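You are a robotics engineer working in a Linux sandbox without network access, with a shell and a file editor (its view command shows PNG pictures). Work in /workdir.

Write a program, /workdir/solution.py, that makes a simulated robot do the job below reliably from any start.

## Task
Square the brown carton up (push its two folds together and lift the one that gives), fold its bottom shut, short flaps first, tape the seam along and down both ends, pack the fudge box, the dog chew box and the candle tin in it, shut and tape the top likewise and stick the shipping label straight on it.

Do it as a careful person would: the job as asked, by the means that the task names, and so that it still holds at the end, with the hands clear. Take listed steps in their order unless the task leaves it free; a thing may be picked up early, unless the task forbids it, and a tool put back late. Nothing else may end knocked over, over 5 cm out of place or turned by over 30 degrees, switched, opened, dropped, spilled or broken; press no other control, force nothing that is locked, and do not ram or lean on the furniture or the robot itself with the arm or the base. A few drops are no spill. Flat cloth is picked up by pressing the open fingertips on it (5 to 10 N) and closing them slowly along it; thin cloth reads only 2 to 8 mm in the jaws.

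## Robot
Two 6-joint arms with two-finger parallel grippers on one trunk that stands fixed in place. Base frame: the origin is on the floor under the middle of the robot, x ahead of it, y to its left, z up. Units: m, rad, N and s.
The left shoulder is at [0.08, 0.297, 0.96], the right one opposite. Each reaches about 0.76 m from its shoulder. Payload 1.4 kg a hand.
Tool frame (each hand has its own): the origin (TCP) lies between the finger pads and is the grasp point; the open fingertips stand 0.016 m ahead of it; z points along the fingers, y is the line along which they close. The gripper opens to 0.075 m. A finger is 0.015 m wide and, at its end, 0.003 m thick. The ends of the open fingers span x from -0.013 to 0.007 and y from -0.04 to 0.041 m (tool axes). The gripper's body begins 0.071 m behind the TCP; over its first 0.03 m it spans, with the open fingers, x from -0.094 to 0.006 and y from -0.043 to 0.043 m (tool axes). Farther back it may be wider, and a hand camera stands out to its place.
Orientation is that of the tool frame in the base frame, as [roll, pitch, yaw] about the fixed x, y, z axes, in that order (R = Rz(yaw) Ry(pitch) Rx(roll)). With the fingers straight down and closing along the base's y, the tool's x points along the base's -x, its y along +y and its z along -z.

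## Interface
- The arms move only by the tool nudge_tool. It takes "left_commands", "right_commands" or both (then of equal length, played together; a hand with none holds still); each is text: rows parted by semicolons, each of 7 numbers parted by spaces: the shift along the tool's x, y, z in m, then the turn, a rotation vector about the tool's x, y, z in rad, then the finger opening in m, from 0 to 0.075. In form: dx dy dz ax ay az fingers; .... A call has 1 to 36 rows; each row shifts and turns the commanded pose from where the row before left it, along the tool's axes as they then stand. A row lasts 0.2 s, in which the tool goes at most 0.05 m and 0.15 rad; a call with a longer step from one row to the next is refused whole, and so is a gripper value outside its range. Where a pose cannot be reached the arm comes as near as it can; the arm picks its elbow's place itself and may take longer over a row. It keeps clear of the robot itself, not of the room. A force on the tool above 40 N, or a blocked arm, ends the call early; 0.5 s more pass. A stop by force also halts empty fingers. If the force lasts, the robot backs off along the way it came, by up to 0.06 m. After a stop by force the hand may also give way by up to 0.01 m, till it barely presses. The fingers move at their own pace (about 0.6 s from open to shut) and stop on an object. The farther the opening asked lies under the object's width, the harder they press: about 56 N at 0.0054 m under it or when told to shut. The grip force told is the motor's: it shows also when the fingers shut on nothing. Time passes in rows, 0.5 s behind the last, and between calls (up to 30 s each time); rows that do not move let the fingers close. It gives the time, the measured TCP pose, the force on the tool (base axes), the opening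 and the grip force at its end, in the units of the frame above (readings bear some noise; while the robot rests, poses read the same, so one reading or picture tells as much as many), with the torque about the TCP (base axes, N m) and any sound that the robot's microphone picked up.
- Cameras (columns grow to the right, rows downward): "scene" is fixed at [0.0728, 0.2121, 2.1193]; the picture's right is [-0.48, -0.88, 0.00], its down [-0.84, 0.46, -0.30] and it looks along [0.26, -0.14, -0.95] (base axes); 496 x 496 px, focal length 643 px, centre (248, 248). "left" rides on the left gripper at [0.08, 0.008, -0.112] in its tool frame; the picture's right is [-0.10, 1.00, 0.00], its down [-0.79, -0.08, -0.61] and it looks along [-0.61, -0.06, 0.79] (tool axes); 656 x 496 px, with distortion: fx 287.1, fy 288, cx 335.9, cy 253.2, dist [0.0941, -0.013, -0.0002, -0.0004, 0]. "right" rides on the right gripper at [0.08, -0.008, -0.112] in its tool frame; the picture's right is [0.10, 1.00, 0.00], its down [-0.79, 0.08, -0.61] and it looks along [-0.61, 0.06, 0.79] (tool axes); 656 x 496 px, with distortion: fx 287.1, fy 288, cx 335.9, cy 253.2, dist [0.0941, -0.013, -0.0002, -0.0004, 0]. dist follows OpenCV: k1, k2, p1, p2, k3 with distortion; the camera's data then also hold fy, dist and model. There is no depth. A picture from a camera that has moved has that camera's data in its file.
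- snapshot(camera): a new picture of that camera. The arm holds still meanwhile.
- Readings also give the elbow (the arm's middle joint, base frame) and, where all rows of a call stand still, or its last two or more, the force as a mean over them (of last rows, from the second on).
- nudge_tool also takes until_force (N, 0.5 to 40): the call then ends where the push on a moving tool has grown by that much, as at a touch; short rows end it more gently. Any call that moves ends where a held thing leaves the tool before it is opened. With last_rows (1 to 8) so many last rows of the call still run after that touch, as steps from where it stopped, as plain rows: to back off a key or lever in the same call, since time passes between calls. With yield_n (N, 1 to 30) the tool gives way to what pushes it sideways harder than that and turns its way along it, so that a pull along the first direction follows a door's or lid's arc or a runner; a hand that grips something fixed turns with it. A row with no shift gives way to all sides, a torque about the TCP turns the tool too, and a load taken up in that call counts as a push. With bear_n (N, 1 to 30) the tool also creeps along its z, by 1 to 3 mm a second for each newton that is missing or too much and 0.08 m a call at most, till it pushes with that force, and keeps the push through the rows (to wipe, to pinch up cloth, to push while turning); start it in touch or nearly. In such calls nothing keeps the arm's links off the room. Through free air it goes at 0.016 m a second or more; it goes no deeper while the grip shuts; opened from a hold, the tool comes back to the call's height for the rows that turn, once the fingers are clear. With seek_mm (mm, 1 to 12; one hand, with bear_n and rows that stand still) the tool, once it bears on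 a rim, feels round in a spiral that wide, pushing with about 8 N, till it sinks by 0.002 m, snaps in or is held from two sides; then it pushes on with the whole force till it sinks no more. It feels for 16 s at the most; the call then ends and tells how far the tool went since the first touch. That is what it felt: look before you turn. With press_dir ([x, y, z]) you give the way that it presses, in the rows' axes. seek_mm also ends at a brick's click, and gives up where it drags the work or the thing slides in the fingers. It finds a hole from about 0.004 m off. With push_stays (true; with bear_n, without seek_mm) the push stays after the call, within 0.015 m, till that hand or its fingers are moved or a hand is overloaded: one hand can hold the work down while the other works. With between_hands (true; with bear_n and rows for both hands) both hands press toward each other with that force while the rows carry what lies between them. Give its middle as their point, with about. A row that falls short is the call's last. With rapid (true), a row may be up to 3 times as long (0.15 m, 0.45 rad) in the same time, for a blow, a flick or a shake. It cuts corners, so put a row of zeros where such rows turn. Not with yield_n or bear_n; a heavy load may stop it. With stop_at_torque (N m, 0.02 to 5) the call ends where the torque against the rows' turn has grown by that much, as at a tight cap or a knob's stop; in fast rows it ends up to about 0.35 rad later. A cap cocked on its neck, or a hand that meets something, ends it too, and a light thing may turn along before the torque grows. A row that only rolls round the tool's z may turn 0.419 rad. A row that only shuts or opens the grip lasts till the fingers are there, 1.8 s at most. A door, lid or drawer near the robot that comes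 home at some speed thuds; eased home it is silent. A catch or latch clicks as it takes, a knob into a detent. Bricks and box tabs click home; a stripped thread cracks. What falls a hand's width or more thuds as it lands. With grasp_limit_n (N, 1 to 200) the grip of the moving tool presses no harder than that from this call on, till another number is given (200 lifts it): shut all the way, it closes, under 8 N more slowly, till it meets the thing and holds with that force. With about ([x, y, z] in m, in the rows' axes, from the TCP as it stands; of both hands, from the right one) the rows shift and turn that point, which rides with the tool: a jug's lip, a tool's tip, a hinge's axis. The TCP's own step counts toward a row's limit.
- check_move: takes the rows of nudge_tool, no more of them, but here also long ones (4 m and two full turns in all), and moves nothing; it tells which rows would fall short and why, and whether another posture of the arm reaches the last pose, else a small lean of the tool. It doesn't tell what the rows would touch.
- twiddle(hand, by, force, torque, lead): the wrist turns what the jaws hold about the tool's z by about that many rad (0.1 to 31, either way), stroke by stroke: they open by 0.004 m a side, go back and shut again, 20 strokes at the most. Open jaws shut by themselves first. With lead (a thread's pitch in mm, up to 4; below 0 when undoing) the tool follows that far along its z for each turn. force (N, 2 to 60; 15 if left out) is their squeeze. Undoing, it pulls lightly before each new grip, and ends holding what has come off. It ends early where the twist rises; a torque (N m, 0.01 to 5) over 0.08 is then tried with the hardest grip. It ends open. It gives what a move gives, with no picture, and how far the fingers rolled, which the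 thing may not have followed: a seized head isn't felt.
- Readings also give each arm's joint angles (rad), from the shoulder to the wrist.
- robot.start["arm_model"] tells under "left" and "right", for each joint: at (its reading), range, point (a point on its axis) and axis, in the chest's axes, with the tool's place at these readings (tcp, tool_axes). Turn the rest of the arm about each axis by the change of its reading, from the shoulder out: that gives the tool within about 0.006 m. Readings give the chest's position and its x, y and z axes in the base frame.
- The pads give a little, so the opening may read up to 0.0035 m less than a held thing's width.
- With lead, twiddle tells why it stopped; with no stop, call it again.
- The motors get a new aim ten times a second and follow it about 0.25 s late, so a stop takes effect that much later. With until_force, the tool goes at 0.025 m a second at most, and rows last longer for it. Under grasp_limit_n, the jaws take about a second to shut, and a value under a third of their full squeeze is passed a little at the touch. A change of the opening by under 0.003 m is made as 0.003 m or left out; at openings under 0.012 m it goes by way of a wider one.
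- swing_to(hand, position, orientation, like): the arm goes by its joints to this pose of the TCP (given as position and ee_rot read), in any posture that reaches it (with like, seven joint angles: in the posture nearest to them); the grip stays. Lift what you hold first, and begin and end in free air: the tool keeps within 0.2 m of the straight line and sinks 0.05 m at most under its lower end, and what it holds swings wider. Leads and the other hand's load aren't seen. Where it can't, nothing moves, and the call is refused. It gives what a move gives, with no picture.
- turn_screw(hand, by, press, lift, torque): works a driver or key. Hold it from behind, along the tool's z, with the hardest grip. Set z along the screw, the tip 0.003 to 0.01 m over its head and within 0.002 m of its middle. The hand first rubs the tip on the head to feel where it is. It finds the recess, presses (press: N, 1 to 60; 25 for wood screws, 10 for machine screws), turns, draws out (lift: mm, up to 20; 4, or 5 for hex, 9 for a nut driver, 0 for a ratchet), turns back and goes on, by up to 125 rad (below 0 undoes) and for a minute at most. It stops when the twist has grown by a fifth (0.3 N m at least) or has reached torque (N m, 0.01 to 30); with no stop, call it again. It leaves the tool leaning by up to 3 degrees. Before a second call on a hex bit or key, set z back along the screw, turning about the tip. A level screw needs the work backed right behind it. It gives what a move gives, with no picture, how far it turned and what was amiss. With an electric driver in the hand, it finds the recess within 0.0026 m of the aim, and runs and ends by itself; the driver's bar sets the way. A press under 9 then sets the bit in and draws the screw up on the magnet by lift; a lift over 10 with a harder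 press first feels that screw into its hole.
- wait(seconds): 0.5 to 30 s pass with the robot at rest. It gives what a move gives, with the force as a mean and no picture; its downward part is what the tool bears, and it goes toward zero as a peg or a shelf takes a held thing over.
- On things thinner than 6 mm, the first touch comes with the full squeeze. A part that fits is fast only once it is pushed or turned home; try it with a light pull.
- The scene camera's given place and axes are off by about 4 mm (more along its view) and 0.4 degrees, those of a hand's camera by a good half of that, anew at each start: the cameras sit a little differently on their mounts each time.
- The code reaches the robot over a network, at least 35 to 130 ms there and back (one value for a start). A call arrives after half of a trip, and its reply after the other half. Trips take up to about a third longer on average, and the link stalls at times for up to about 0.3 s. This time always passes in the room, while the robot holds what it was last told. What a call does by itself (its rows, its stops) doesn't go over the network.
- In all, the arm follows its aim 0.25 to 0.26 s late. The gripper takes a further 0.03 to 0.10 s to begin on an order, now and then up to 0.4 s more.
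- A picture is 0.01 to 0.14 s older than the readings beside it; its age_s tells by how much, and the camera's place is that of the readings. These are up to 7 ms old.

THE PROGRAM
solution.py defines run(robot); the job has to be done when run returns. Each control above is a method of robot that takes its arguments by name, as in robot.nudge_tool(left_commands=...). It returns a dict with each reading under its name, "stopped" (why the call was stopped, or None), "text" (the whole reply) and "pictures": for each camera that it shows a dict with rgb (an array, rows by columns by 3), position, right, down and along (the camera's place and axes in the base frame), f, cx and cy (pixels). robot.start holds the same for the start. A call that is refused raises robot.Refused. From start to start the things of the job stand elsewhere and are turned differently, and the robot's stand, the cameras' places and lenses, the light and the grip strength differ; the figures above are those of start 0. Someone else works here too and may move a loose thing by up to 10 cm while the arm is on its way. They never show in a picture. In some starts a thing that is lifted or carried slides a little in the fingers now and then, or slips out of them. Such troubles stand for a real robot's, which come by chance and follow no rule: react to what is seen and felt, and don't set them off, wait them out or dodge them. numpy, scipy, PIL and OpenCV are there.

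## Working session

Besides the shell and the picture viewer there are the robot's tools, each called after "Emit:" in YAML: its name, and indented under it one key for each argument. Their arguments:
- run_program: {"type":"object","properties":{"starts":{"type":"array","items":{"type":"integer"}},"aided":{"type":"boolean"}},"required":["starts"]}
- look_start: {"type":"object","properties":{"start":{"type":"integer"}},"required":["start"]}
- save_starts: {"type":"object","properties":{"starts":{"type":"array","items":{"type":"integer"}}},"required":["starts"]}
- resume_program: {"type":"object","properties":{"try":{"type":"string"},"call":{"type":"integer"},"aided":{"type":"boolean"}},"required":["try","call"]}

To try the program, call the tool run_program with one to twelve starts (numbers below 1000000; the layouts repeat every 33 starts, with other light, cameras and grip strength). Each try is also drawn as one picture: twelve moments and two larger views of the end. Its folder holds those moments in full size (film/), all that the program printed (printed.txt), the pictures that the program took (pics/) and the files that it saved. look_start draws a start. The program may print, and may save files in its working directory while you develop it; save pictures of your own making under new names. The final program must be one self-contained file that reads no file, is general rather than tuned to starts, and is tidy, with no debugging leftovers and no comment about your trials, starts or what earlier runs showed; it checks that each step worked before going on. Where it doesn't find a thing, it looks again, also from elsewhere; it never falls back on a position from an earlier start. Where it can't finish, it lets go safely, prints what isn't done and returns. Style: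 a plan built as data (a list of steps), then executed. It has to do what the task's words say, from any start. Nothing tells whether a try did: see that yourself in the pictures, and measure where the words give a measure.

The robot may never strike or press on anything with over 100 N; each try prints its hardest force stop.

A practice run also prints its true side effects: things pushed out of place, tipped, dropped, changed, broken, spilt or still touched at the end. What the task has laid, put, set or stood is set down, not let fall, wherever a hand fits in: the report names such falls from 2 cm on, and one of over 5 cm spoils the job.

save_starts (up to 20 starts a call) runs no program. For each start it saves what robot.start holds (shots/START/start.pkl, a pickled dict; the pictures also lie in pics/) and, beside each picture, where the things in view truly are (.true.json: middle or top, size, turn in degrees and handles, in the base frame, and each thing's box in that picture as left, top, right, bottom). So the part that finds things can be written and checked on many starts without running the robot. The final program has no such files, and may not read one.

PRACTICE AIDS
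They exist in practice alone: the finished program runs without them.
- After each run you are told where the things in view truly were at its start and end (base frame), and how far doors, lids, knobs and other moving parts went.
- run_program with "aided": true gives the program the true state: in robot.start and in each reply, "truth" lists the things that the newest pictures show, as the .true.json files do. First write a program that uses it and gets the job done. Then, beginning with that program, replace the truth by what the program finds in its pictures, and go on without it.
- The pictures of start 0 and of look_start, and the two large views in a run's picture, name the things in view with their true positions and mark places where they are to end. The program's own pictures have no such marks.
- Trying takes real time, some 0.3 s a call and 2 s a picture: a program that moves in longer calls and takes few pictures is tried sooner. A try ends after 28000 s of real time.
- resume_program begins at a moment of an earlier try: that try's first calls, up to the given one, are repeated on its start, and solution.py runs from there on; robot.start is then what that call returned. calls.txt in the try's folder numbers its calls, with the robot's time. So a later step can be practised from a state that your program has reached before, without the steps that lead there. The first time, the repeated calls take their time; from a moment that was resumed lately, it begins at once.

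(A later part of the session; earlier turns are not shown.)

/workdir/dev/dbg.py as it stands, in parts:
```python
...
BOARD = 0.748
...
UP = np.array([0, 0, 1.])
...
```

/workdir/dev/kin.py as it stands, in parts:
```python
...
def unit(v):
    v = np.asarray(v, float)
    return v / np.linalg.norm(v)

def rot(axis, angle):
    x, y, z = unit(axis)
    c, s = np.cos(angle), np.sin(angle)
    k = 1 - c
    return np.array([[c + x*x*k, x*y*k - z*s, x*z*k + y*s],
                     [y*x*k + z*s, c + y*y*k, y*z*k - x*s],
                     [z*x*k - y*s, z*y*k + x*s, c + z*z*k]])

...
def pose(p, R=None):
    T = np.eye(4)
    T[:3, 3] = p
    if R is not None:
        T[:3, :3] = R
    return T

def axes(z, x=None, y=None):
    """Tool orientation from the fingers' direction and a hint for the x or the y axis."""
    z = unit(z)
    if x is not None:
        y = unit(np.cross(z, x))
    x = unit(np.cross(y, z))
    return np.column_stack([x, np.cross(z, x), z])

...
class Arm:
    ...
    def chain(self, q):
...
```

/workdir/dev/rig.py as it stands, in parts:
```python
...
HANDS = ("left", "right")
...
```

```bash
cd /workdir/dev
python3 -c "
import importlib
for m in ['matplotlib','numba','sklearn','skimage','torch']:
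    print(m, bool(importlib.util.find_spec(m)))" 2>&1 | tr '\n' ' '; which gcc cc
cat > geo.py <<'EOF'
"""Offline geometry: hand/arm/carton as convex pieces, clearance and drawing."""
import sys; sys.path.insert(0, '/workdir/dev')
from rig import *
import pickle, cv2, itertools
from scipy.spatial import ConvexHull
np.set_printoptions(precision=3, suppress=True, linewidth=170)
D2R = np.pi / 180; UP = np.array([0, 0, 1.]); BOARD = 0.748
S0 = pickle.load(open('/workdir/shots/0/start.pkl', 'rb'))
ARM = {h: Arm(S0, h) for h in HANDS}
def tip(p, R, ahead=0.016): return pose(np.asarray(p, float) - R[:, 2] * ahead, R)
def boxv(x, y, z): return np.array(list(itertools.product(x, y, z)), float)
def tf(T, P): return np.asarray(P) @ T[:3, :3].T + T[:3, 3]
def cyl(a, b, r, n=8):
    a, b = np.array(a, float), np.array(b, float); d = unit(b - a); e = unit(np.cross(d, [0.3, 0.5, 0.81])); f = np.cross(d, e)
    ring = np.array([r * (np.cos(t) * e + np.sin(t) * f) for t in np.arange(n) * 2 * np.pi / n])
    return np.r_[a + ring, b + ring]
def hand_parts(T, w):
    P = {}
    for s, n in ((1, 'f+'), (-1, 'f-')):
        P[n] = np.r_[boxv((-.008, .007), (s * w / 2, s * (w / 2 + .003)), (.016,)), boxv((-.066, .007), (s * w / 2, s * (w / 2 + .026)), (-.068,))]
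    P['body'] = boxv((-.094, .006), (-.043, .043), (-.101, -.071))
    P['motor'] = cyl((-.044, 0, -.1), (-.044, 0, -.2), .032)
    P['cam'] = np.r_[boxv((.068, .096), (-.018, .018), (-.128, -.1))]
    P['stalk'] = boxv((-.02, .07), (-.006, .006), (-.128, -.116))
    return {k: tf(T, v) for k, v in P.items()}
def arm_parts(h, q, w):
    T, p, d = ARM[h].chain(q)
    P = hand_parts(T, w)
    P['j6'] = cyl(p[4] - d[4] * .02, p[4] + d[4] * .02, .035) if False else cyl(p[4] - (p[4] - p[5] - d[5] * ((p[4] - p[5]) @ d[5])) * 0.1, p[4] + unit(p[4] - p[5] - d[5] * ((p[4] - p[5]) @ d[5])) * .045, .033)
    P['j5'] = cyl(p[3] - d[3] * .035, p[3] + d[3] * .035, .04)
    P['fore'] = cyl(p[2], p[3], .042)
    P['upper'] = cyl(p[1], p[2], .042)
    return P
LEN, WID, HGT, FLAP = .24, .17, .101, .085
def carton_parts(T, W=90, flaps={}):
    """Frame: x along the long walls, y front->back, z bottom->top, origin mid."""
    c, s = np.cos(W * D2R), np.sin(W * D2R); e = np.array([c, s, 0]) * WID / 2; x = np.array([LEN / 2, 0, 0])
    K = [-x - e, x - e, x + e, -x + e]; P = {}
    for n, a, b in zip('frbl', K, K[1:] + K[:1]):
        d = unit(b - a); inn = np.cross(UP, d)
        P[n + 'W'] = np.array([p + UP * z + inn * t for p in (a, b) for z in (-HGT / 2, HGT / 2) for t in (-.002, .002)])
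        for end, sg in (('b', -1), ('t', 1)):
            an = flaps.get(n + end, 0) * D2R; v = UP * sg * np.cos(an) + inn * np.sin(an); nn = np.cross(d, v)
            P[n + end] = np.array([p + UP * sg * HGT / 2 + v * l + nn * t for p in (a + d * .003, b - d * .003) for l in (0, FLAP) for t in (-.002, .002)])
    return {k: tf(T, v) for k, v in P.items()}
def dist(A, B):
    """Distance of convex hulls (0 if they meet), by Frank-Wolfe steps."""
    v = A.mean(0) - B.mean(0); lo = -1
    for i in range(60):
        n = np.linalg.norm(v)
        if n < 2e-4: return 0.
        s = A[np.argmin(A @ v)] - B[np.argmax(B @ v)]
        lo = max(lo, s @ v / n)
        if n - lo < 5e-4 or lo > .06: break
        d = s - v; v = v + d * np.clip(-(v @ d) / (d @ d), 0, 1)
    return max(lo, 0.)
def near(PA, PB, lim=.01, skip=()):
    out = []
    for a, A in PA.items():
        for b, B in PB.items():
            if (a, b) in skip: continue
            if np.any(A.min(0) - B.max(0) > lim) or np.any(B.min(0) - A.max(0) > lim): continue
            d = dist(A, B)
            if d < lim: out.append((a, b, round(d * 1000)))
    return out
SEEDS = {'left': [np.array([.2, .8, 1.7, .3, 1.57, 0])], 'right': [np.array([.2, .8, 1.7, .3, 1.57, 0])]}
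def ik(h, T, q=None):
    q, e = ARM[h].ik(T, SEEDS[h][0] if q is None else q, iters=60)
    return q, e, min((q - ARM[h].lo).min(), (ARM[h].hi - q).min())
def draw(groups, name='a', c=(.4, 0, .95), sc=550, size=420, frames=None):
    def one(groups):
        ims = []
        for u, v in (((0, -1, 0), (-1, 0, 0)), ((0, -1, 0), (0, 0, -1)), ((1, 0, 0), (0, 0, -1))):
            im = np.full((size, size, 3), 255, np.uint8)
            for P, col in groups:
                for V in P.values():
                    px = np.c_[(V - c) @ u, (V - c) @ v] * sc + size / 2
                    cv2.polylines(im, [cv2.convexHull(px.astype(np.int32))], True, col, 1, cv2.LINE_AA)
            ims.append(im)
        return np.hstack(ims)
    cv2.imwrite('/workdir/v/%s.png' % name, np.vstack([one(g) for g in (frames or [groups])]))
EOF
cat > t2.py <<'EOF'
from geo import *
# squeeze-and-turn: reach margins over the turn for various hand directions
def hands(c,a,f,dn,cam):
    Q=rot([0,1,0],a*D2R); out={}
    for h,s in (('left',1),('right',-1)):
        z=np.array([f,-s,-dn]); y=unit(np.cross(z,[0,1,0]))
        R=axes(z,y=y)
        if R[1,0]*s*cam<0: R=axes(z,y=-y)
        out[h]=tip(c+np.array([0,s*.12,0]),Q@R)
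    return out
for cx,cy in ((.42,-.05),(.48,-.05),(.42,-.15),(.48,0.02)):
  for f,dn in ((.5,0),(.6,.15),(.8,0),(.8,.2),(1,0)):
    for cam in (1,-1):
      r=[]
      for h in HANDS:
        q=None;m=9;E=0;low=9
        for a,z in ((0,.835),(0,.92),(30,.92),(60,.92),(90,.92),(90,.884)):
            q,e,mm=ik(h,hands(np.array([cx,cy,z]),a,f,dn,cam)[h],q); m=min(m,mm);E=max(E,e)
            low=min(low,min(v[:,2].min() for k,v in arm_parts(h,q,.075).items() if k not in('upper',)))
        r+=[m,E,low]
      if max(r[1],r[4])<.002: print(cx,cy,f,dn,cam,np.array(r)[[0,3,2,5]])
EOF
python3 t2.py
```

```text
Traceback (most recent call last):   File "<string>", line 4, in <module>     print(m, bool(importlib.util.find_spec(m)))                   ^^^^^^^^^^^^^^ AttributeError: module 'importlib' has no attribute 'util' 0.48 -0.05 0.6 0.15 -1 [0.154 0.117 0.77  0.77 ]
0.48 -0.05 0.8 0.2 -1 [0.098 0.105 0.774 0.774]
0.48 0.02 0.6 0.15 -1 [0.224 0.172 0.77  0.77 ]
0.48 0.02 0.8 0.2 -1 [0.14  0.106 0.774 0.774]which: no gcc in (/usr/local/sbin:/usr/local/bin:/usr/sbin:/usr/bin:/sbin:/bin)
which: no cc in (/usr/local/sbin:/usr/local/bin:/usr/sbin:/usr/bin:/sbin:/bin)
```

```bash
cd /workdir/dev
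cat > t2.py <<'EOF'
from geo import *
def hand(h,c,beta,gam,cam):
    s=1 if h=='left' else -1
    b=beta*D2R; g=gam*D2R
    perp=np.array([np.cos(b),0,-np.sin(b)])
    z=np.array([0,-s,0])*np.cos(g)+perp*np.sin(g)
    x=cam*(np.array([0,-s,0])*np.sin(g)-perp*np.cos(g))
    return tip(c+np.array([0,s*.12,0]),axes(z,x=x))
if __name__=='__main__':
 for cam in (1,-1):
  for gam in (15,30,45,60):
   for cx,z in ((.42,.835),(.48,.835),(.42,.91),(.48,.91)):
      ok=[]
      for beta in range(-30,160,10):
        m=9
        for h in HANDS:
          best=-1
          for seed in ([.2,.8,1.7,.3,1.57,0],[0,.8,1.7,0,.6 if h=='left' else 2.5,1.5*cam*(1 if h=='left' else 1)],[0,.8,1.7,0,.6 if h=='left' else 2.5,-1.5*cam]):
            q,e,mm=ik(h,hand(h,np.array([cx,-.04,z]),beta,gam,cam),np.array(seed))
            if e<.001: best=max(best,mm); break
          m=min(m,best)
        if m>.1: ok.append(beta)
      print('cam',cam,'gam',gam,cx,z,(ok[0],ok[-1],len(ok)) if ok else None)
EOF
python3 t2.py
```

```text
cam 1 gam 15 0.42 0.835 (20, 120, 11)
cam 1 gam 15 0.48 0.835 (10, 110, 11)
cam 1 gam 15 0.42 0.91 (20, 110, 10)
cam 1 gam 15 0.48 0.91 (0, 100, 11)
cam 1 gam 30 0.42 0.835 (30, 120, 10)
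cam 1 gam 30 0.48 0.835 (20, 110, 10)
cam 1 gam 30 0.42 0.91 (10, 110, 11)
cam 1 gam 30 0.48 0.91 (10, 100, 10)
cam 1 gam 45 0.42 0.835 (30, 120, 10)
cam 1 gam 45 0.48 0.835 (20, 110, 10)
cam 1 gam 45 0.42 0.91 (20, 110, 10)
cam 1 gam 45 0.48 0.91 (10, 100, 10)
cam 1 gam 60 0.42 0.835 (30, 110, 9)
cam 1 gam 60 0.48 0.835 (20, 110, 10)
cam 1 gam 60 0.42 0.91 (20, 110, 10)
cam 1 gam 60 0.48 0.91 (10, 100, 10)
cam -1 gam 15 0.42 0.835 (30, 110, 9)
cam -1 gam 15 0.48 0.835 (20, 100, 9)
cam -1 gam 15 0.42 0.91 (20, 100, 9)
cam -1 gam 15 0.48 0.91 (10, 90, 9)
cam -1 gam 30 0.42 0.835 (30, 120, 10)
cam -1 gam 30 0.48 0.835 (30, 110, 9)
cam -1 gam 30 0.42 0.91 (20, 110, 10)
cam -1 gam 30 0.48 0.91 (10, 100, 10)
cam -1 gam 45 0.42 0.835 (30, 110, 9)
cam -1 gam 45 0.48 0.835 (30, 100, 8)
cam -1 gam 45 0.42 0.91 (20, 100, 9)
cam -1 gam 45 0.48 0.91 (20, 100, 9)
cam -1 gam 60 0.42 0.835 (30, 110, 9)
cam -1 gam 60 0.48 0.835 (30, 100, 8)
cam -1 gam 60 0.42 0.91 (20, 100, 9)
cam -1 gam 60 0.48 0.91 (20, 90, 8)
```

```bash
cd /workdir; ls dev runs; wc -l dev/*
```

```text
dev:
build.sh
dbg.py
e1.py
e2.py
e3.py
geo.py
kin.py
last.sh
log.txt
mont.py
rig.py
t0.py
t1.py
t2.py

runs:
003_start0
004_start0
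005_start11
006_start11
007_start11
008_start11
009_start11
010_start11
011_start11
    5 dev/build.sh
   94 dev/dbg.py
   54 dev/e1.py
   27 dev/e2.py
   32 dev/e3.py
   81 dev/geo.py
   75 dev/kin.py
    2 dev/last.sh
    0 dev/log.txt
   20 dev/mont.py
   76 dev/rig.py
   11 dev/t0.py
   15 dev/t1.py
   23 dev/t2.py
  515 total
```

```bash
cd /workdir/dev; cat kin.py rig.py dbg.py
```

```text
import numpy as np
from scipy.spatial.transform import Rotation as Rot

def unit(v):
    v = np.asarray(v, float)
    return v / np.linalg.norm(v)

def rot(axis, angle):
    x, y, z = unit(axis)
    c, s = np.cos(angle), np.sin(angle)
    k = 1 - c
    return np.array([[c + x*x*k, x*y*k - z*s, x*z*k + y*s],
                     [y*x*k + z*s, c + y*y*k, y*z*k - x*s],
                     [z*x*k - y*s, z*y*k + x*s, c + z*z*k]])

def rotvec(R):
    return Rot.from_matrix(R).as_rotvec()

def pose(p, R=None):
    T = np.eye(4)
    T[:3, 3] = p
    if R is not None:
        T[:3, :3] = R
    return T

def axes(z, x=None, y=None):
    """Tool orientation from the fingers' direction and a hint for the x or the y axis."""
    z = unit(z)
    if x is not None:
        y = unit(np.cross(z, x))
    x = unit(np.cross(y, z))
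    return np.column_stack([x, np.cross(z, x), z])

JOINTS = (0, 1, 3, 4, 5, 6)

class Arm:
    def __init__(self, start, hand):
        m = start["arm_model"][hand]
        chest = np.array(start["chest position"])
        self.at = np.array([m["at"][j] for j in JOINTS])
        self.lo, self.hi = np.array([m["range"][j] for j in JOINTS]).T
        self.points = np.array([m["point"][j] for j in JOINTS]) + chest
        self.dirs = np.array([unit(m["axis"][j]) for j in JOINTS])
        self.home = pose(np.array(m["tcp"]) + chest, Rot.from_matrix(np.array(m["tool_axes"]).T).as_matrix())

    def chain(self, q):
        R, t = np.eye(3), np.zeros(3)
        pts, dirs = [], []
        for p, a, d in zip(self.points, self.dirs, q - self.at):
            pts.append(R @ p + t)
            dirs.append(R @ a)
            Q = rot(a, d)
            t = t + R @ (p - Q @ p)
            R = R @ Q
        return pose(t, R) @ self.home, np.array(pts), np.array(dirs)

    def fk(self, q):
        return self.chain(q)[0]

    def jac(self, q):
        T, pts, dirs = self.chain(q)
        return T, np.vstack([np.cross(dirs, T[:3, 3] - pts).T, dirs.T])

    def ik(self, T, q, margin=0.0, iters=40):
        q = np.array(q, float)
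        w = np.array([1, 1, 1, .25, .25, .25])
        for _ in range(iters):
            F, J = self.jac(q)
            e = np.r_[T[:3, 3] - F[:3, 3], rotvec(T[:3, :3] @ F[:3, :3].T)] * w
            if np.linalg.norm(e) < 1e-4:
                break
            J = J * w[:, None]
            dq = J.T @ np.linalg.solve(J @ J.T + 1e-4 * np.eye(6), e)
            q = np.clip(q + dq * min(1, 0.5 / np.abs(dq).max()), self.lo + margin, self.hi - margin)
        return q, float(np.linalg.norm(e))
from kin import *
HANDS = ("left", "right")
OPEN = 0.075

def between(A, B, s):
    R = A[:3, :3] @ Rot.from_rotvec(s * rotvec(A[:3, :3].T @ B[:3, :3])).as_matrix()
    return pose(A[:3, 3] + s * (B[:3, 3] - A[:3, 3]), R)

def gap(A, B):
    return np.linalg.norm(B[:3, 3] - A[:3, 3]), np.linalg.norm(rotvec(A[:3, :3].T @ B[:3, :3]))

def shifted(T, d):
    return pose(T[:3, 3] + d, T[:3, :3])

class Rig:
    def __init__(self, robot):
        self.robot = robot
        self.last = robot.start
        self.arm = {h: Arm(robot.start, h) for h in HANDS}
        self.cmd = {h: self.at(h) for h in HANDS}
        self.grip = {h: OPEN for h in HANDS}

    def at(self, hand):
        r = self.last
        return pose(r[hand + "_position"], Rot.from_euler("xyz", r[hand + "_ee_rot"]).as_matrix())

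    def joints(self, hand):
        return np.array(self.last[hand + "_joint angles"])[list(JOINTS)]

    def width(self, hand):
        return self.last[hand + "_width"]

    def force(self, hand):
        return np.array(self.last.get(hand + "_mean force", self.last[hand + "_contact_force"]))

    def move(self, step=0.035, turn=0.13, grip=None, rest=0, **kw):
        paths = {h: kw.pop(h) for h in HANDS if h in kw}
        paths = {h: list(p) if isinstance(p, list) else [p] for h, p in paths.items()}
        self.grip.update(grip or {})
        rows = {h: [] for h in paths}
        prev = {h: self.cmd[h] for h in paths}
        for k in range(len(next(iter(paths.values())))):
            gaps = [gap(prev[h], paths[h][k]) for h in paths]
            n = int(np.ceil(max(1, *[max(d / step, a / turn) for d, a in gaps]) - 1e-9))
            for h in paths:
                rows[h] += [between(prev[h], paths[h][k], (i + 1) / n) for i in range(n)]
                prev[h] = paths[h][k]
        for h in paths:
            rows[h] += [prev[h]] * rest
        total = len(next(iter(rows.values())))
        size = int(np.ceil(total / np.ceil(total / 36)))
        for k in range(0, total, size):
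            text = {}
            for h in paths:
                lines = []
                for T in rows[h][k:k + size]:
                    D = np.linalg.inv(self.cmd[h]) @ T
                    lines.append(" ".join("%.6f" % v for v in (*D[:3, 3], *rotvec(D[:3, :3]), self.grip[h])))
                    self.cmd[h] = T
                text[h + "_commands"] = ";".join(lines)
            self.last = self.robot.nudge_tool(**text, **kw)
            if self.last["stopped"]:
                for h in paths:
                    self.cmd[h] = self.at(h)
                return self.last["stopped"]

    def jaws(self, **kw):
        grip = {h: kw.pop(h) for h in HANDS if h in kw}
        return self.move(grip=grip, **{h: self.cmd[h] for h in grip}, **kw)

    def wait(self, seconds):
        self.last = self.robot.wait(seconds=seconds)

    def snap(self, camera):
        self.shot = self.robot.snapshot(camera=camera)
        return self.shot["pictures"][camera]
from rig import *
import pickle, os, json, cv2
np.set_printoptions(precision=4, suppress=True, linewidth=170)
_log = open('log.txt', 'w')
def log(*a):
    print(*a, file=_log, flush=True)
_n = [0]
TRUTH = {}
def upd(r):
    for t in r.get('truth', []) or []:
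        TRUTH[t['name']] = t
    return {t['name']: t for t in r.get('truth', []) or []}
def pic(g, cam, tag):
    p = g.snap(cam)
    _n[0] += 1
    name = '%02d%s_%s' % (_n[0], cam[0], tag)
    cv2.imwrite(name + '.png', p['rgb'][..., ::-1])
    pickle.dump(dict(pic=p, truth=g.shot.get('truth'), last={k: v for k, v in g.last.items() if k not in ('pictures', 'truth')}), open(name + '.pkl', 'wb'))
    upd(g.shot)
    return p
_prev = {}
def ints(v, k=1):
    return ','.join('%d' % round(x * k) for x in v)
def state(g, tag, hands=HANDS):
    T = upd(g.last)
    s = '%s t%.0f' % (tag, g.last['clock'])
    if g.last.get('stopped'): s += ' STOP(' + str(g.last['stopped'])[8:60] + ')'
    for k in g.last:
        if 'sound' in k or 'heard' in k or 'micro' in k: s += ' %s=%s' % (k, g.last[k])
    def changed(key, text):
        if _prev.get(key) != text:
            _prev[key] = text
            return ' ' + key + text
        return ''
    for key, n in (('C', 'brown carton'), ('G', 'red tape gun'), ('L', 'shipping label'), ('Fu', 'fudge box'), ('Do', 'dog chew box'), ('Ti', 'candle tin')):
        c = T.get(n)
        if c: s += changed(key, '[%s y%.0f t%s]' % (ints(c['centre'], 1000), c.get('yaw'), c.get('tilt')))
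    for n, t in sorted(T.items(), key=lambda a: a[0].split()[::-1]):
        if 'now' in t and 'back wall' not in n:
            w = n.split()[2:]
            s += changed(''.join(x[0] for x in w[:2]) if len(w) == 3 else 'W', '=%d' % round(t['now']))
    for h in hands:
        M, C = g.at(h), g.cmd[h]
        s += ' |%s %s e%s r%s F%s w%.1f' % (h[0], ints(M[:3, 3], 1000), ints(M[:3, 3] - C[:3, 3], 1000), ints(np.degrees(rotvec(M[:3, :3] @ C[:3, :3].T))), ints(g.force(h)), g.width(h) * 1000)
    log(s)
def tip(p, R, ahead=0.016):
    return pose(np.asarray(p, float) - R[:, 2] * ahead, R)
D2R = np.pi / 180
DOWN = axes([0, 0, -1], y=[0, 1, 0])
BOARD = 0.748

import glob
UP = np.array([0, 0, 1.])
class Proxy:
    def __init__(self, robot):
        self.r = robot; self.Refused = robot.Refused; self.start = dict(robot.start); self.n = 0
    def __getattr__(self, name):
        f = getattr(self.r, name)
        def call(**kw):
            self.n += 1
            return f(**kw)
        return call
def key(r):
    return (round(r['clock'], 1), tuple(r['left_position']), tuple(r['right_position']))
CK = {}
def ckpt(g, name, **v):
    CK[name] = dict(clock=g.last['clock'], pos=np.r_[g.last['left_position'], g.last['right_position']], cmd=dict(g.cmd), grip=dict(g.grip), v=v, n=g.robot.n, truth=dict(TRUTH))
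    pickle.dump(CK, open('ck.pkl', 'wb'))
    log('CKPT', name, 'call', g.robot.n)
def begin(robot, run=None, name=None):
    robot = Proxy(robot)
    if 'arm_model' not in robot.start or run:
        s0 = pickle.load(open('/workdir/shots/0/start.pkl', 'rb'))
        robot.start['arm_model'] = s0['arm_model']; robot.start['chest position'] = s0['chest position']
    g = Rig(robot)
    v = {}
    if run:
        c = pickle.load(open(glob.glob('/workdir/runs/%s*/ck.pkl' % run)[0], 'rb'))[name]
        g.cmd, g.grip, v, robot.n = c['cmd'], c['grip'], c['v'], c['n']
        TRUTH.update(c['truth'])
        log('resumed', g.last['clock'], c['clock'], ints(np.r_[g.last['left_position'], g.last['right_position']] - c['pos'], 1000))
    upd(robot.start)
    return g, v
_move = Rig.move
def _checked(self, **kw):
    for h in HANDS:
        if h in kw:
            q = self.joints(h); worst = 0
            for T in (kw[h] if isinstance(kw[h], list) else [kw[h]]):
                q, e = self.arm[h].ik(T, q)
                if e > max(worst, 0.002): worst, qq, TT = e, q, T
            if worst: log('  !unreach', h, ints(TT[:3, 3], 1000), '%.3f' % worst, np.round(qq, 2))
    return _move(self, **kw)
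Rig.move = _checked
```

```bash
cd /workdir/dev; cat geo.py e2.py e3.py t2.py
```

```text
"""Offline geometry: hand/arm/carton as convex pieces, clearance and drawing."""
import sys; sys.path.insert(0, '/workdir/dev')
from rig import *
import pickle, cv2, itertools
from scipy.spatial import ConvexHull
np.set_printoptions(precision=3, suppress=True, linewidth=170)
D2R = np.pi / 180; UP = np.array([0, 0, 1.]); BOARD = 0.748
S0 = pickle.load(open('/workdir/shots/0/start.pkl', 'rb'))
ARM = {h: Arm(S0, h) for h in HANDS}
def tip(p, R, ahead=0.016): return pose(np.asarray(p, float) - R[:, 2] * ahead, R)
def boxv(x, y, z): return np.array(list(itertools.product(x, y, z)), float)
def tf(T, P): return np.asarray(P) @ T[:3, :3].T + T[:3, 3]
def cyl(a, b, r, n=8):
    a, b = np.array(a, float), np.array(b, float); d = unit(b - a); e = unit(np.cross(d, [0.3, 0.5, 0.81])); f = np.cross(d, e)
    ring = np.array([r * (np.cos(t) * e + np.sin(t) * f) for t in np.arange(n) * 2 * np.pi / n])
    return np.r_[a + ring, b + ring]
def hand_parts(T, w):
    P = {}
    for s, n in ((1, 'f+'), (-1, 'f-')):
        P[n] = np.r_[boxv((-.008, .007), (s * w / 2, s * (w / 2 + .003)), (.016,)), boxv((-.066, .007), (s * w / 2, s * (w / 2 + .026)), (-.068,))]
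    P['body'] = boxv((-.094, .006), (-.043, .043), (-.101, -.071))
    P['motor'] = cyl((-.044, 0, -.1), (-.044, 0, -.2), .032)
    P['cam'] = np.r_[boxv((.068, .096), (-.018, .018), (-.128, -.1))]
    P['stalk'] = boxv((-.02, .07), (-.006, .006), (-.128, -.116))
    return {k: tf(T, v) for k, v in P.items()}
def arm_parts(h, q, w):
    T, p, d = ARM[h].chain(q)
    P = hand_parts(T, w)
    P['j6'] = cyl(p[4] - d[4] * .02, p[4] + d[4] * .02, .035) if False else cyl(p[4] - (p[4] - p[5] - d[5] * ((p[4] - p[5]) @ d[5])) * 0.1, p[4] + unit(p[4] - p[5] - d[5] * ((p[4] - p[5]) @ d[5])) * .045, .033)
    P['j5'] = cyl(p[3] - d[3] * .035, p[3] + d[3] * .035, .04)
    P['fore'] = cyl(p[2], p[3], .042)
    P['upper'] = cyl(p[1], p[2], .042)
    return P
LEN, WID, HGT, FLAP = .24, .17, .101, .085
def carton_parts(T, W=90, flaps={}):
    """Frame: x along the long walls, y front->back, z bottom->top, origin mid."""
    c, s = np.cos(W * D2R), np.sin(W * D2R); e = np.array([c, s, 0]) * WID / 2; x = np.array([LEN / 2, 0, 0])
    K = [-x - e, x - e, x + e, -x + e]; P = {}
    for n, a, b in zip('frbl', K, K[1:] + K[:1]):
        d = unit(b - a); inn = np.cross(UP, d)
        P[n + 'W'] = np.array([p + UP * z + inn * t for p in (a, b) for z in (-HGT / 2, HGT / 2) for t in (-.002, .002)])
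        for end, sg in (('b', -1), ('t', 1)):
            an = flaps.get(n + end, 0) * D2R; v = UP * sg * np.cos(an) + inn * np.sin(an); nn = np.cross(d, v)
            P[n + end] = np.array([p + UP * sg * HGT / 2 + v * l + nn * t for p in (a + d * .003, b - d * .003) for l in (0, FLAP) for t in (-.002, .002)])
    return {k: tf(T, v) for k, v in P.items()}
def dist(A, B):
    """Distance of convex hulls (0 if they meet), by Frank-Wolfe steps."""
    v = A.mean(0) - B.mean(0); lo = -1
    for i in range(60):
        n = np.linalg.norm(v)
        if n < 2e-4: return 0.
        s = A[np.argmin(A @ v)] - B[np.argmax(B @ v)]
        lo = max(lo, s @ v / n)
        if n - lo < 5e-4 or lo > .06: break
        d = s - v; v = v + d * np.clip(-(v @ d) / (d @ d), 0, 1)
    return max(lo, 0.)
def near(PA, PB, lim=.01, skip=()):
    out = []
    for a, A in PA.items():
        for b, B in PB.items():
            if (a, b) in skip: continue
            if np.any(A.min(0) - B.max(0) > lim) or np.any(B.min(0) - A.max(0) > lim): continue
            d = dist(A, B)
            if d < lim: out.append((a, b, round(d * 1000)))
    return out
SEEDS = {'left': [np.array([.2, .8, 1.7, .3, 1.57, 0])], 'right': [np.array([.2, .8, 1.7, .3, 1.57, 0])]}
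def ik(h, T, q=None):
    q, e = ARM[h].ik(T, SEEDS[h][0] if q is None else q, iters=60)
    return q, e, min((q - ARM[h].lo).min(), (ARM[h].hi - q).min())
def draw(groups, name='a', c=(.4, 0, .95), sc=550, size=420, frames=None):
    def one(groups):
        ims = []
        for u, v in (((0, -1, 0), (-1, 0, 0)), ((0, -1, 0), (0, 0, -1)), ((1, 0, 0), (0, 0, -1))):
            im = np.full((size, size, 3), 255, np.uint8)
            for P, col in groups:
                for V in P.values():
                    px = np.c_[(V - c) @ u, (V - c) @ v] * sc + size / 2
                    cv2.polylines(im, [cv2.convexHull(px.astype(np.int32))], True, col, 1, cv2.LINE_AA)
            ims.append(im)
        return np.hstack(ims)
    cv2.imwrite('/workdir/v/%s.png' % name, np.vstack([one(g) for g in (frames or [groups])]))
from dbg import *
def run(robot):
    print(os.getcwd(), os.path.exists('/workdir/shots/0/start.pkl'))
    g,_=begin(robot)
    c=np.array(TRUTH['brown carton']['centre']); yaw=TRUTH['brown carton']['yaw']*D2R
    u=np.array([np.cos(yaw),np.sin(yaw),0]); up=UP; c[2]=BOARD
    fw=np.cross(up,u)
    def RLf(th): return axes(u*np.sin(th*D2R)-up*np.cos(th*D2R)+fw*0.35,x=[-1,0,0])
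    def RRf(th): return axes(-u*np.sin(th*D2R)-up*np.cos(th*D2R),x=[-1,0,0])
    RL=RLf(38); RR=RRf(15)
    pl=c-u*0.13-fw*0.005; pr=c+u*0.31
    g.move(left=tip(pl+up*0.15,RL),right=tip(pr+up*0.15,RR),grip=dict(left=0,right=0))
    g.move(left=tip(pl-up*0.002,RL),right=tip(pr-up*0.002,RR),step=0.02)
    L=g.cmd['left']; Rr=g.cmd['right']
    g.move(left=shifted(L,u*0.025),right=shifted(Rr,-u*0.04),step=0.008); state(g,'in',[])
    F=c-u*0.12
    def at(a,D): return tip(F+D*(u*np.cos(a*D2R)+up*np.sin(a*D2R))-up*0.002,RRf(15-a*0.4))
    g.move(right=[at(4,0.39),at(15,0.39),at(25,0.39),at(30,0.39),at(30,0.35),at(33,0.31),at(35,0.28)],step=0.015); state(g,'sq')
    ckpt(g,'sq',c=c,u=u)
    def back(Ds):
      for D in Ds:
        th=np.arccos(np.clip(((D+0.01)**2-0.24**2-0.17**2)/(2*0.24*0.17),-1,1)); a=np.degrees(np.arctan2(0.17*np.sin(th),0.24+0.17*np.cos(th)))
        g.move(right=at(a,D),step=0.01); state(g,'back%.2f'%D,[])
    for i in range(3): g.wait(30); state(g,'wait',['right'])
    back((0.31,0.34,0.37,0.39,0.399))
    g.move(right=shifted(g.cmd['right'],u*0.04),step=0.02); state(g,'rel',[])
    g.wait(10); state(g,'wait',[])
from dbg import *
def run(robot):
    g,v=begin(robot,'010','sq'); u=v['u']; up=UP; fw=np.cross(up,u); c=v['c']
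    def RRf(th): return axes(-u*np.sin(th*D2R)-up*np.cos(th*D2R),x=[-1,0,0])
    F=c-u*0.12
    def at(a,D): return tip(F+D*(u*np.cos(a*D2R)+up*np.sin(a*D2R))-up*0.002,RRf(15-a*0.4))
    g.move(right=[at(31,0.31),at(25,0.34),at(19,0.37),at(10,0.39),at(6,0.42)],step=0.015); state(g,'rel',[])
    c=np.array(TRUTH['brown carton']['centre']); c[2]=BOARD
    W=TRUTH['brown carton right wall']['now']
    R=RRf(20); w=0.03
    def hook(a,push=0.0,dz=0.0):
        f=c+u*0.12+0.17*(u*np.cos(a*D2R)+up*np.sin(a*D2R))+up*0.006
        return tip(f-u*(0.017+push)+up*(dz-0.005),R)
    g.move(right=[shifted(g.cmd['right'],up*0.05),hook(W,-0.015,0.03),hook(W,-0.015,0)],grip=dict(right=w))
    g.move(right=[hook(a,0.012,-0.002) for a in np.linspace(W,86,8)],step=0.015); state(g,'hooked',['right'])
    g.move(right=hook(88,0.008,-0.03),step=0.01); state(g,'pressed',['right'])
    g.move(left=shifted(g.cmd['left'],-u*0.03+up*0.08)); state(g,'left off',['right'])
    ckpt(g,'held',c=c,u=u)
    c=np.array(TRUTH['brown carton']['centre']); c[2]=BOARD
    hinge=c-u*0.118-fw*0.047+up*0.09
    def push(a,r=0.06,az=55):
        d=-fw*np.cos(a*D2R)+u*np.sin(a*D2R); n=-u*np.cos(a*D2R)-fw*np.sin(a*D2R)
        return tip(hinge+d*r+n*0.004,axes(fw*np.cos(az*D2R)+u*np.sin(az*D2R)-up*0.4,x=[0,0,-1]))
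    g.move(left=[shifted(push(-25),up*0.03),push(-20)]); state(g,'pre',['left'])
    for top in (45,95,125):
        az=lambda a: 55-a*0.2
        g.move(left=[push(a,az=az(a)) for a in np.linspace(-10,top,8)],step=0.015); state(g,'push%d'%top)
        pic(g,'scene','p%d'%top)
        g.move(left=[push(a,az=az(a)) for a in np.linspace(top,-15,8)],step=0.015); state(g,'back',[])
    pic(g,'left','back')
    g.move(right=shifted(g.cmd['right'],up*0.06+u*0.03),step=0.01); state(g,'right off',[])
    pic(g,'scene','end')
from geo import *
def hand(h,c,beta,gam,cam):
    s=1 if h=='left' else -1
    b=beta*D2R; g=gam*D2R
    perp=np.array([np.cos(b),0,-np.sin(b)])
    z=np.array([0,-s,0])*np.cos(g)+perp*np.sin(g)
    x=cam*(np.array([0,-s,0])*np.sin(g)-perp*np.cos(g))
    return tip(c+np.array([0,s*.12,0]),axes(z,x=x))
if __name__=='__main__':
 for cam in (1,-1):
  for gam in (15,30,45,60):
   for cx,z in ((.42,.835),(.48,.835),(.42,.91),(.48,.91)):
      ok=[]
      for beta in range(-30,160,10):
        m=9
        for h in HANDS:
          best=-1
          for seed in ([.2,.8,1.7,.3,1.57,0],[0,.8,1.7,0,.6 if h=='left' else 2.5,1.5*cam*(1 if h=='left' else 1)],[0,.8,1.7,0,.6 if h=='left' else 2.5,-1.5*cam]):
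            q,e,mm=ik(h,hand(h,np.array([cx,-.04,z]),beta,gam,cam),np.array(seed))
            if e<.001: best=max(best,mm); break
          m=min(m,best)
        if m>.1: ok.append(beta)
      print('cam',cam,'gam',gam,cx,z,(ok[0],ok[-1],len(ok)) if ok else None)
```

View /workdir/start0/pics/000_scene.png

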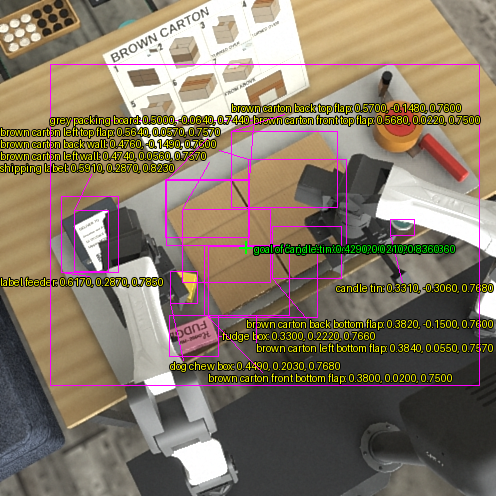

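```bash
cd /workdir; ls runs/011_start11 runs/011_start11/* | head -60; cat runs/011_start11/log.txt; cat shots/11/pics/000_scene.true.json | python3 -c "
import json,sys
for t in json.load(sys.stdin): print(t)" | cut -c1-400
```

```text
runs/011_start11/01s_p45.pkl
runs/011_start11/01s_p45.png
runs/011_start11/02s_p95.pkl
runs/011_start11/02s_p95.png
runs/011_start11/03s_p125.pkl
runs/011_start11/03s_p125.png
runs/011_start11/04l_back.pkl
runs/011_start11/04l_back.png
runs/011_start11/05s_end.pkl
runs/011_start11/05s_end.png
runs/011_start11/calls.txt
runs/011_start11/ck.pkl
runs/011_start11/film.png
runs/011_start11/log.txt
runs/011_start11/printed.txt
runs/011_start11/solution.py

runs/011_start11:
01s_p45.pkl
01s_p45.png
02s_p95.pkl
02s_p95.png
03s_p125.pkl
03s_p125.png
04l_back.pkl
04l_back.png
05s_end.pkl
05s_end.png
calls.txt
ck.pkl
film
film.png
log.txt
pics
printed.txt
solution.py

runs/011_start11/film:
00_0s.png
01_6s.png
02_12s.png
03_17s.png
04_24s.png
05_28s.png
06_34s.png
07_41s.png
08_41s.png
09_47s.png
10_47s.png
11_47s.png

runs/011_start11/pics:
016_scene.json
016_scene.png
020_scene.json
020_scene.png
024_scene.json
024_scene.png
026_left.json
026_left.png
resumed 11.6 11.6 0,0,0,0,0,0
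rel t16 C[423,-13,750 y-90 t0] G[439,-466,777 y10 t0] L[545,260,823 y-90 t0] Fu[310,240,766 y-86 t0] Do[418,236,768 y-146 t0] Ti[315,-355,768 y-90 t0] fb=1 lb=0 rb=0 ft=0 lt=0 rt=0 W=26
hooked t21 C[423,-15,751 y-90 t1] bb=0 bt=0 W=90 |r 424,-130,936 e1,-9,4 r-2,-1,-1 F-5,-4,1 w30.2
pressed t22 C[423,-16,751 y-90 t1] W=99 |r 424,-108,930 e1,11,26 r4,-1,-1 F2,0,8 w30.7
left off t24 C[421,-16,750 y-89 t0] W=98 |r 424,-108,930 e1,11,26 r4,-1,-1 F0,0,8 w30.5
CKPT held call 9
pre t26 |l 314,141,844 e4,2,0 r0,0,0 F0,0,2 w0.0
push45 t28 C[429,-23,750 y-84 t0] bb=2 lb=8 W=92 |l 313,97,829 e-5,24,-15 r3,2,3 F-8,15,6 w0.0 |r 438,-130,933 e15,-10,29 r1,-4,-2 F1,-8,14 w30.0
back t31 C[428,-24,750 y-83 t0] bb=1 lb=1 W=98
push95 t34 C[452,-35,750 y-77 t0] bb=2 lb=7 W=90 |l 348,78,819 e-15,27,-25 r5,4,2 F-10,12,3 w0.0 |r 468,-144,935 e45,-24,31 r-2,-12,-3 F4,-10,11 w30.2
back t38 C[436,-35,752 y-71 t2] bb=0 lb=1 W=104
push125 t41 C[479,-61,750 y-78 t0] lb=8 W=100 |l 387,77,836 e-6,19,-8 r2,1,3 F-9,9,2 w0.0 |r 481,-144,933 e58,-24,29 r-2,-14,-4 F4,-8,9 w31.0
back t45 C[434,-66,750 y-70 t0] lb=1 W=114
right off t47 C[407,-5,750 y-77 t0] W=53
time_s
things
```

```bash
cd /workdir; ls runs/003_start0/*.png runs/004_start0/*.png runs/005_start11/*.png; python3 -c "
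import json
d=json.load(open('shots/11/pics/000_scene.true.json'))
for t in d['things']: print({k:v for k,v in t.items() if k!='box'})" | cut -c1-330; cat dev/mont.py; ls v | head -50
```

```text
runs/003_start0/film.png
runs/004_start0/film.png
runs/005_start11/01s_low.png
runs/005_start11/02l_low.png
runs/005_start11/03r_low.png
runs/005_start11/04s_in.png
runs/005_start11/05l_in.png
runs/005_start11/06r_in.png
runs/005_start11/07s_a16.png
runs/005_start11/08r_a16.png
runs/005_start11/09s_a50.png
runs/005_start11/10r_a50.png
runs/005_start11/11s_a90.png
runs/005_start11/12r_a90.png
runs/005_start11/13s_a110.png
runs/005_start11/14r_a110.png
runs/005_start11/15s_rel.png
runs/005_start11/film.png
{'name': 'brown carton', 'centre': [0.425, -0.005, 0.75], 'size': [0.24, 0.101, 0.004], 'yaw': -90.0, 'tilt': 0, 'foot_top_z': [0.748, 0.751]}
{'name': 'fudge box', 'centre': [0.31, 0.24, 0.766], 'size': [0.11, 0.052, 0.036], 'yaw': -86.0, 'tilt': 0, 'foot_top_z': [0.748, 0.784]}
{'name': 'brown carton inside', 'top': [0.38, -0.005, 0.836], 'size': [0.228, 0.158], 'yaw': -90.0}
{'name': 'dog chew box', 'centre': [0.418, 0.236, 0.768], 'size': [0.1, 0.055, 0.04], 'yaw': -146.0, 'tilt': 0, 'foot_top_z': [0.748, 0.788]}
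{'name': 'candle tin', 'centre': [0.315, -0.355, 0.768], 'size': [0.055, 0.055, 0.04], 'yaw': -90.0, 'tilt': 0, 'foot_top_z': [0.748, 0.788]}
{'name': 'shipping label', 'centre': [0.545, 0.26, 0.823], 'size': [0.076, 0.114, 0.0], 'yaw': -90.0, 'tilt': 0, 'foot_top_z': [0.822, 0.824]}
{'name': 'brown carton left bottom flap', 'centre': [0.335, 0.03, 0.757], 'handles': [[0.3, 0.003, 0.758]], 'moves': 'turns', 'axis': [0.0, -1.0, 0.03], 'pivot': [0.378, 0.03, 0.757], 'now': 0.0, 'shut_open': [90.0, 0.0]}
{'name': 'brown carton back bottom flap', 'centre': [0.331, -0.175, 0.76], 'handles': [[0.296, -0.214, 0.76]], 'moves': 'turns', 'axis': [0.0, -1.0, 0.0], 'pivot': [0.374, -0.175, 0.76], 'now': 0.0, 'shut_open': [90.0, 0.0]}
{'name': 'brown carton front bottom flap', 'centre': [0.331, -0.005, 0.75], 'handles': [[0.296, 0.034, 0.75]], 'moves': 'turns', 'axis': [0.0, 1.0, 0.0], 'pivot': [0.374, -0.005, 0.75], 'now': 0.0, 'shut_open': [90.0, 0.0]}
{'name': 'brown carton left wall', 'centre': [0.425, 0.03, 0.757], 'moves': 'turns', 'axis': [-1.0, 0.0, 0.0], 'pivot': [0.425, -0.055, 0.758], 'now': 2.0, 'shut_open': [90.0, 0.0]}
{'name': 'label feeder', 'centre': [0.571, 0.26, 0.785], 'size': [0.12, 0.118, 0.075], 'yaw': -90.0, 'tilt': 0, 'foot_top_z': [0.748, 0.823]}
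{'name': 'brown carton right bottom flap', 'centre': [0.335, -0.21, 0.753], 'handles': [[0.3, -0.183, 0.752]], 'moves': 'turns', 'axis': [0.0, 1.0, -0.03], 'pivot': [0.378, -0.21, 0.753], 'now': -0.0, 'shut_open': [90.0, 0.0]}
{'name': 'brown carton back wall', 'centre': [0.425, -0.175, 0.76], 'moves': 'turns', 'axis': [-1.0, 0.0, 0.0], 'pivot': [0.425, -0.295, 0.758], 'now': 178.0, 'shut_open': [90.0, 0.0]}
{'name': 'brown carton left top flap', 'centre': [0.515, 0.03, 0.757], 'handles': [[0.55, 0.03, 0.757]], 'moves': 'turns', 'axis': [0.0, 1.0, -0.03], 'pivot': [0.472, 0.03, 0.757], 'now': 0.0, 'shut_open': [90.0, 0.0]}
{'name': 'grey packing board', 'centre': [0.45, -0.09, 0.744], 'size': [0.92, 0.37, 0.008], 'yaw': -90.0, 'tilt': 0, 'foot_top_z': [0.74, 0.748]}
{'name': 'brown carton right wall', 'centre': [0.425, -0.21, 0.753], 'moves': 'turns', 'axis': [-1.0, 0.0, 0.0], 'pivot': [0.425, -0.125, 0.751], 'now': 2.0, 'shut_open': [90.0, 0.0]}
#!/usr/bin/env python3
# usage: mont.py out cols scale file...   (file may end with :x0,y0,x1,y1 crop and @180)
import sys,os
from PIL import Image, ImageDraw
out,cols,scale=sys.argv[1],int(sys.argv[2]),float(sys.argv[3])
ims=[]
for f in sys.argv[4:]:
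    flip=f.endswith('@180'); f=f.replace('@180','')
    crop=None
    if ':' in f: f,c=f.split(':'); crop=tuple(map(int,c.split(',')))
    im=Image.open(f).convert('RGB')
    if crop: im=im.crop(crop)
    if flip: im=im.rotate(180)
    im=im.resize((int(im.width*scale),int(im.height*scale)),Image.LANCZOS)
    d=ImageDraw.Draw(im); d.rectangle((0,0,90,11),fill='black'); d.text((1,0),os.path.basename(f)[:-4],fill='yellow')
    ims.append(im)
w=max(i.width for i in ims);h=max(i.height for i in ims)
W=Image.new('RGB',(w*cols,h*((len(ims)+cols-1)//cols)))
for k,i in enumerate(ims): W.paste(i,(w*(k%cols),h*(k//cols)))
W.save('/workdir/v/'+out+'.png')
a.png
b.png
```

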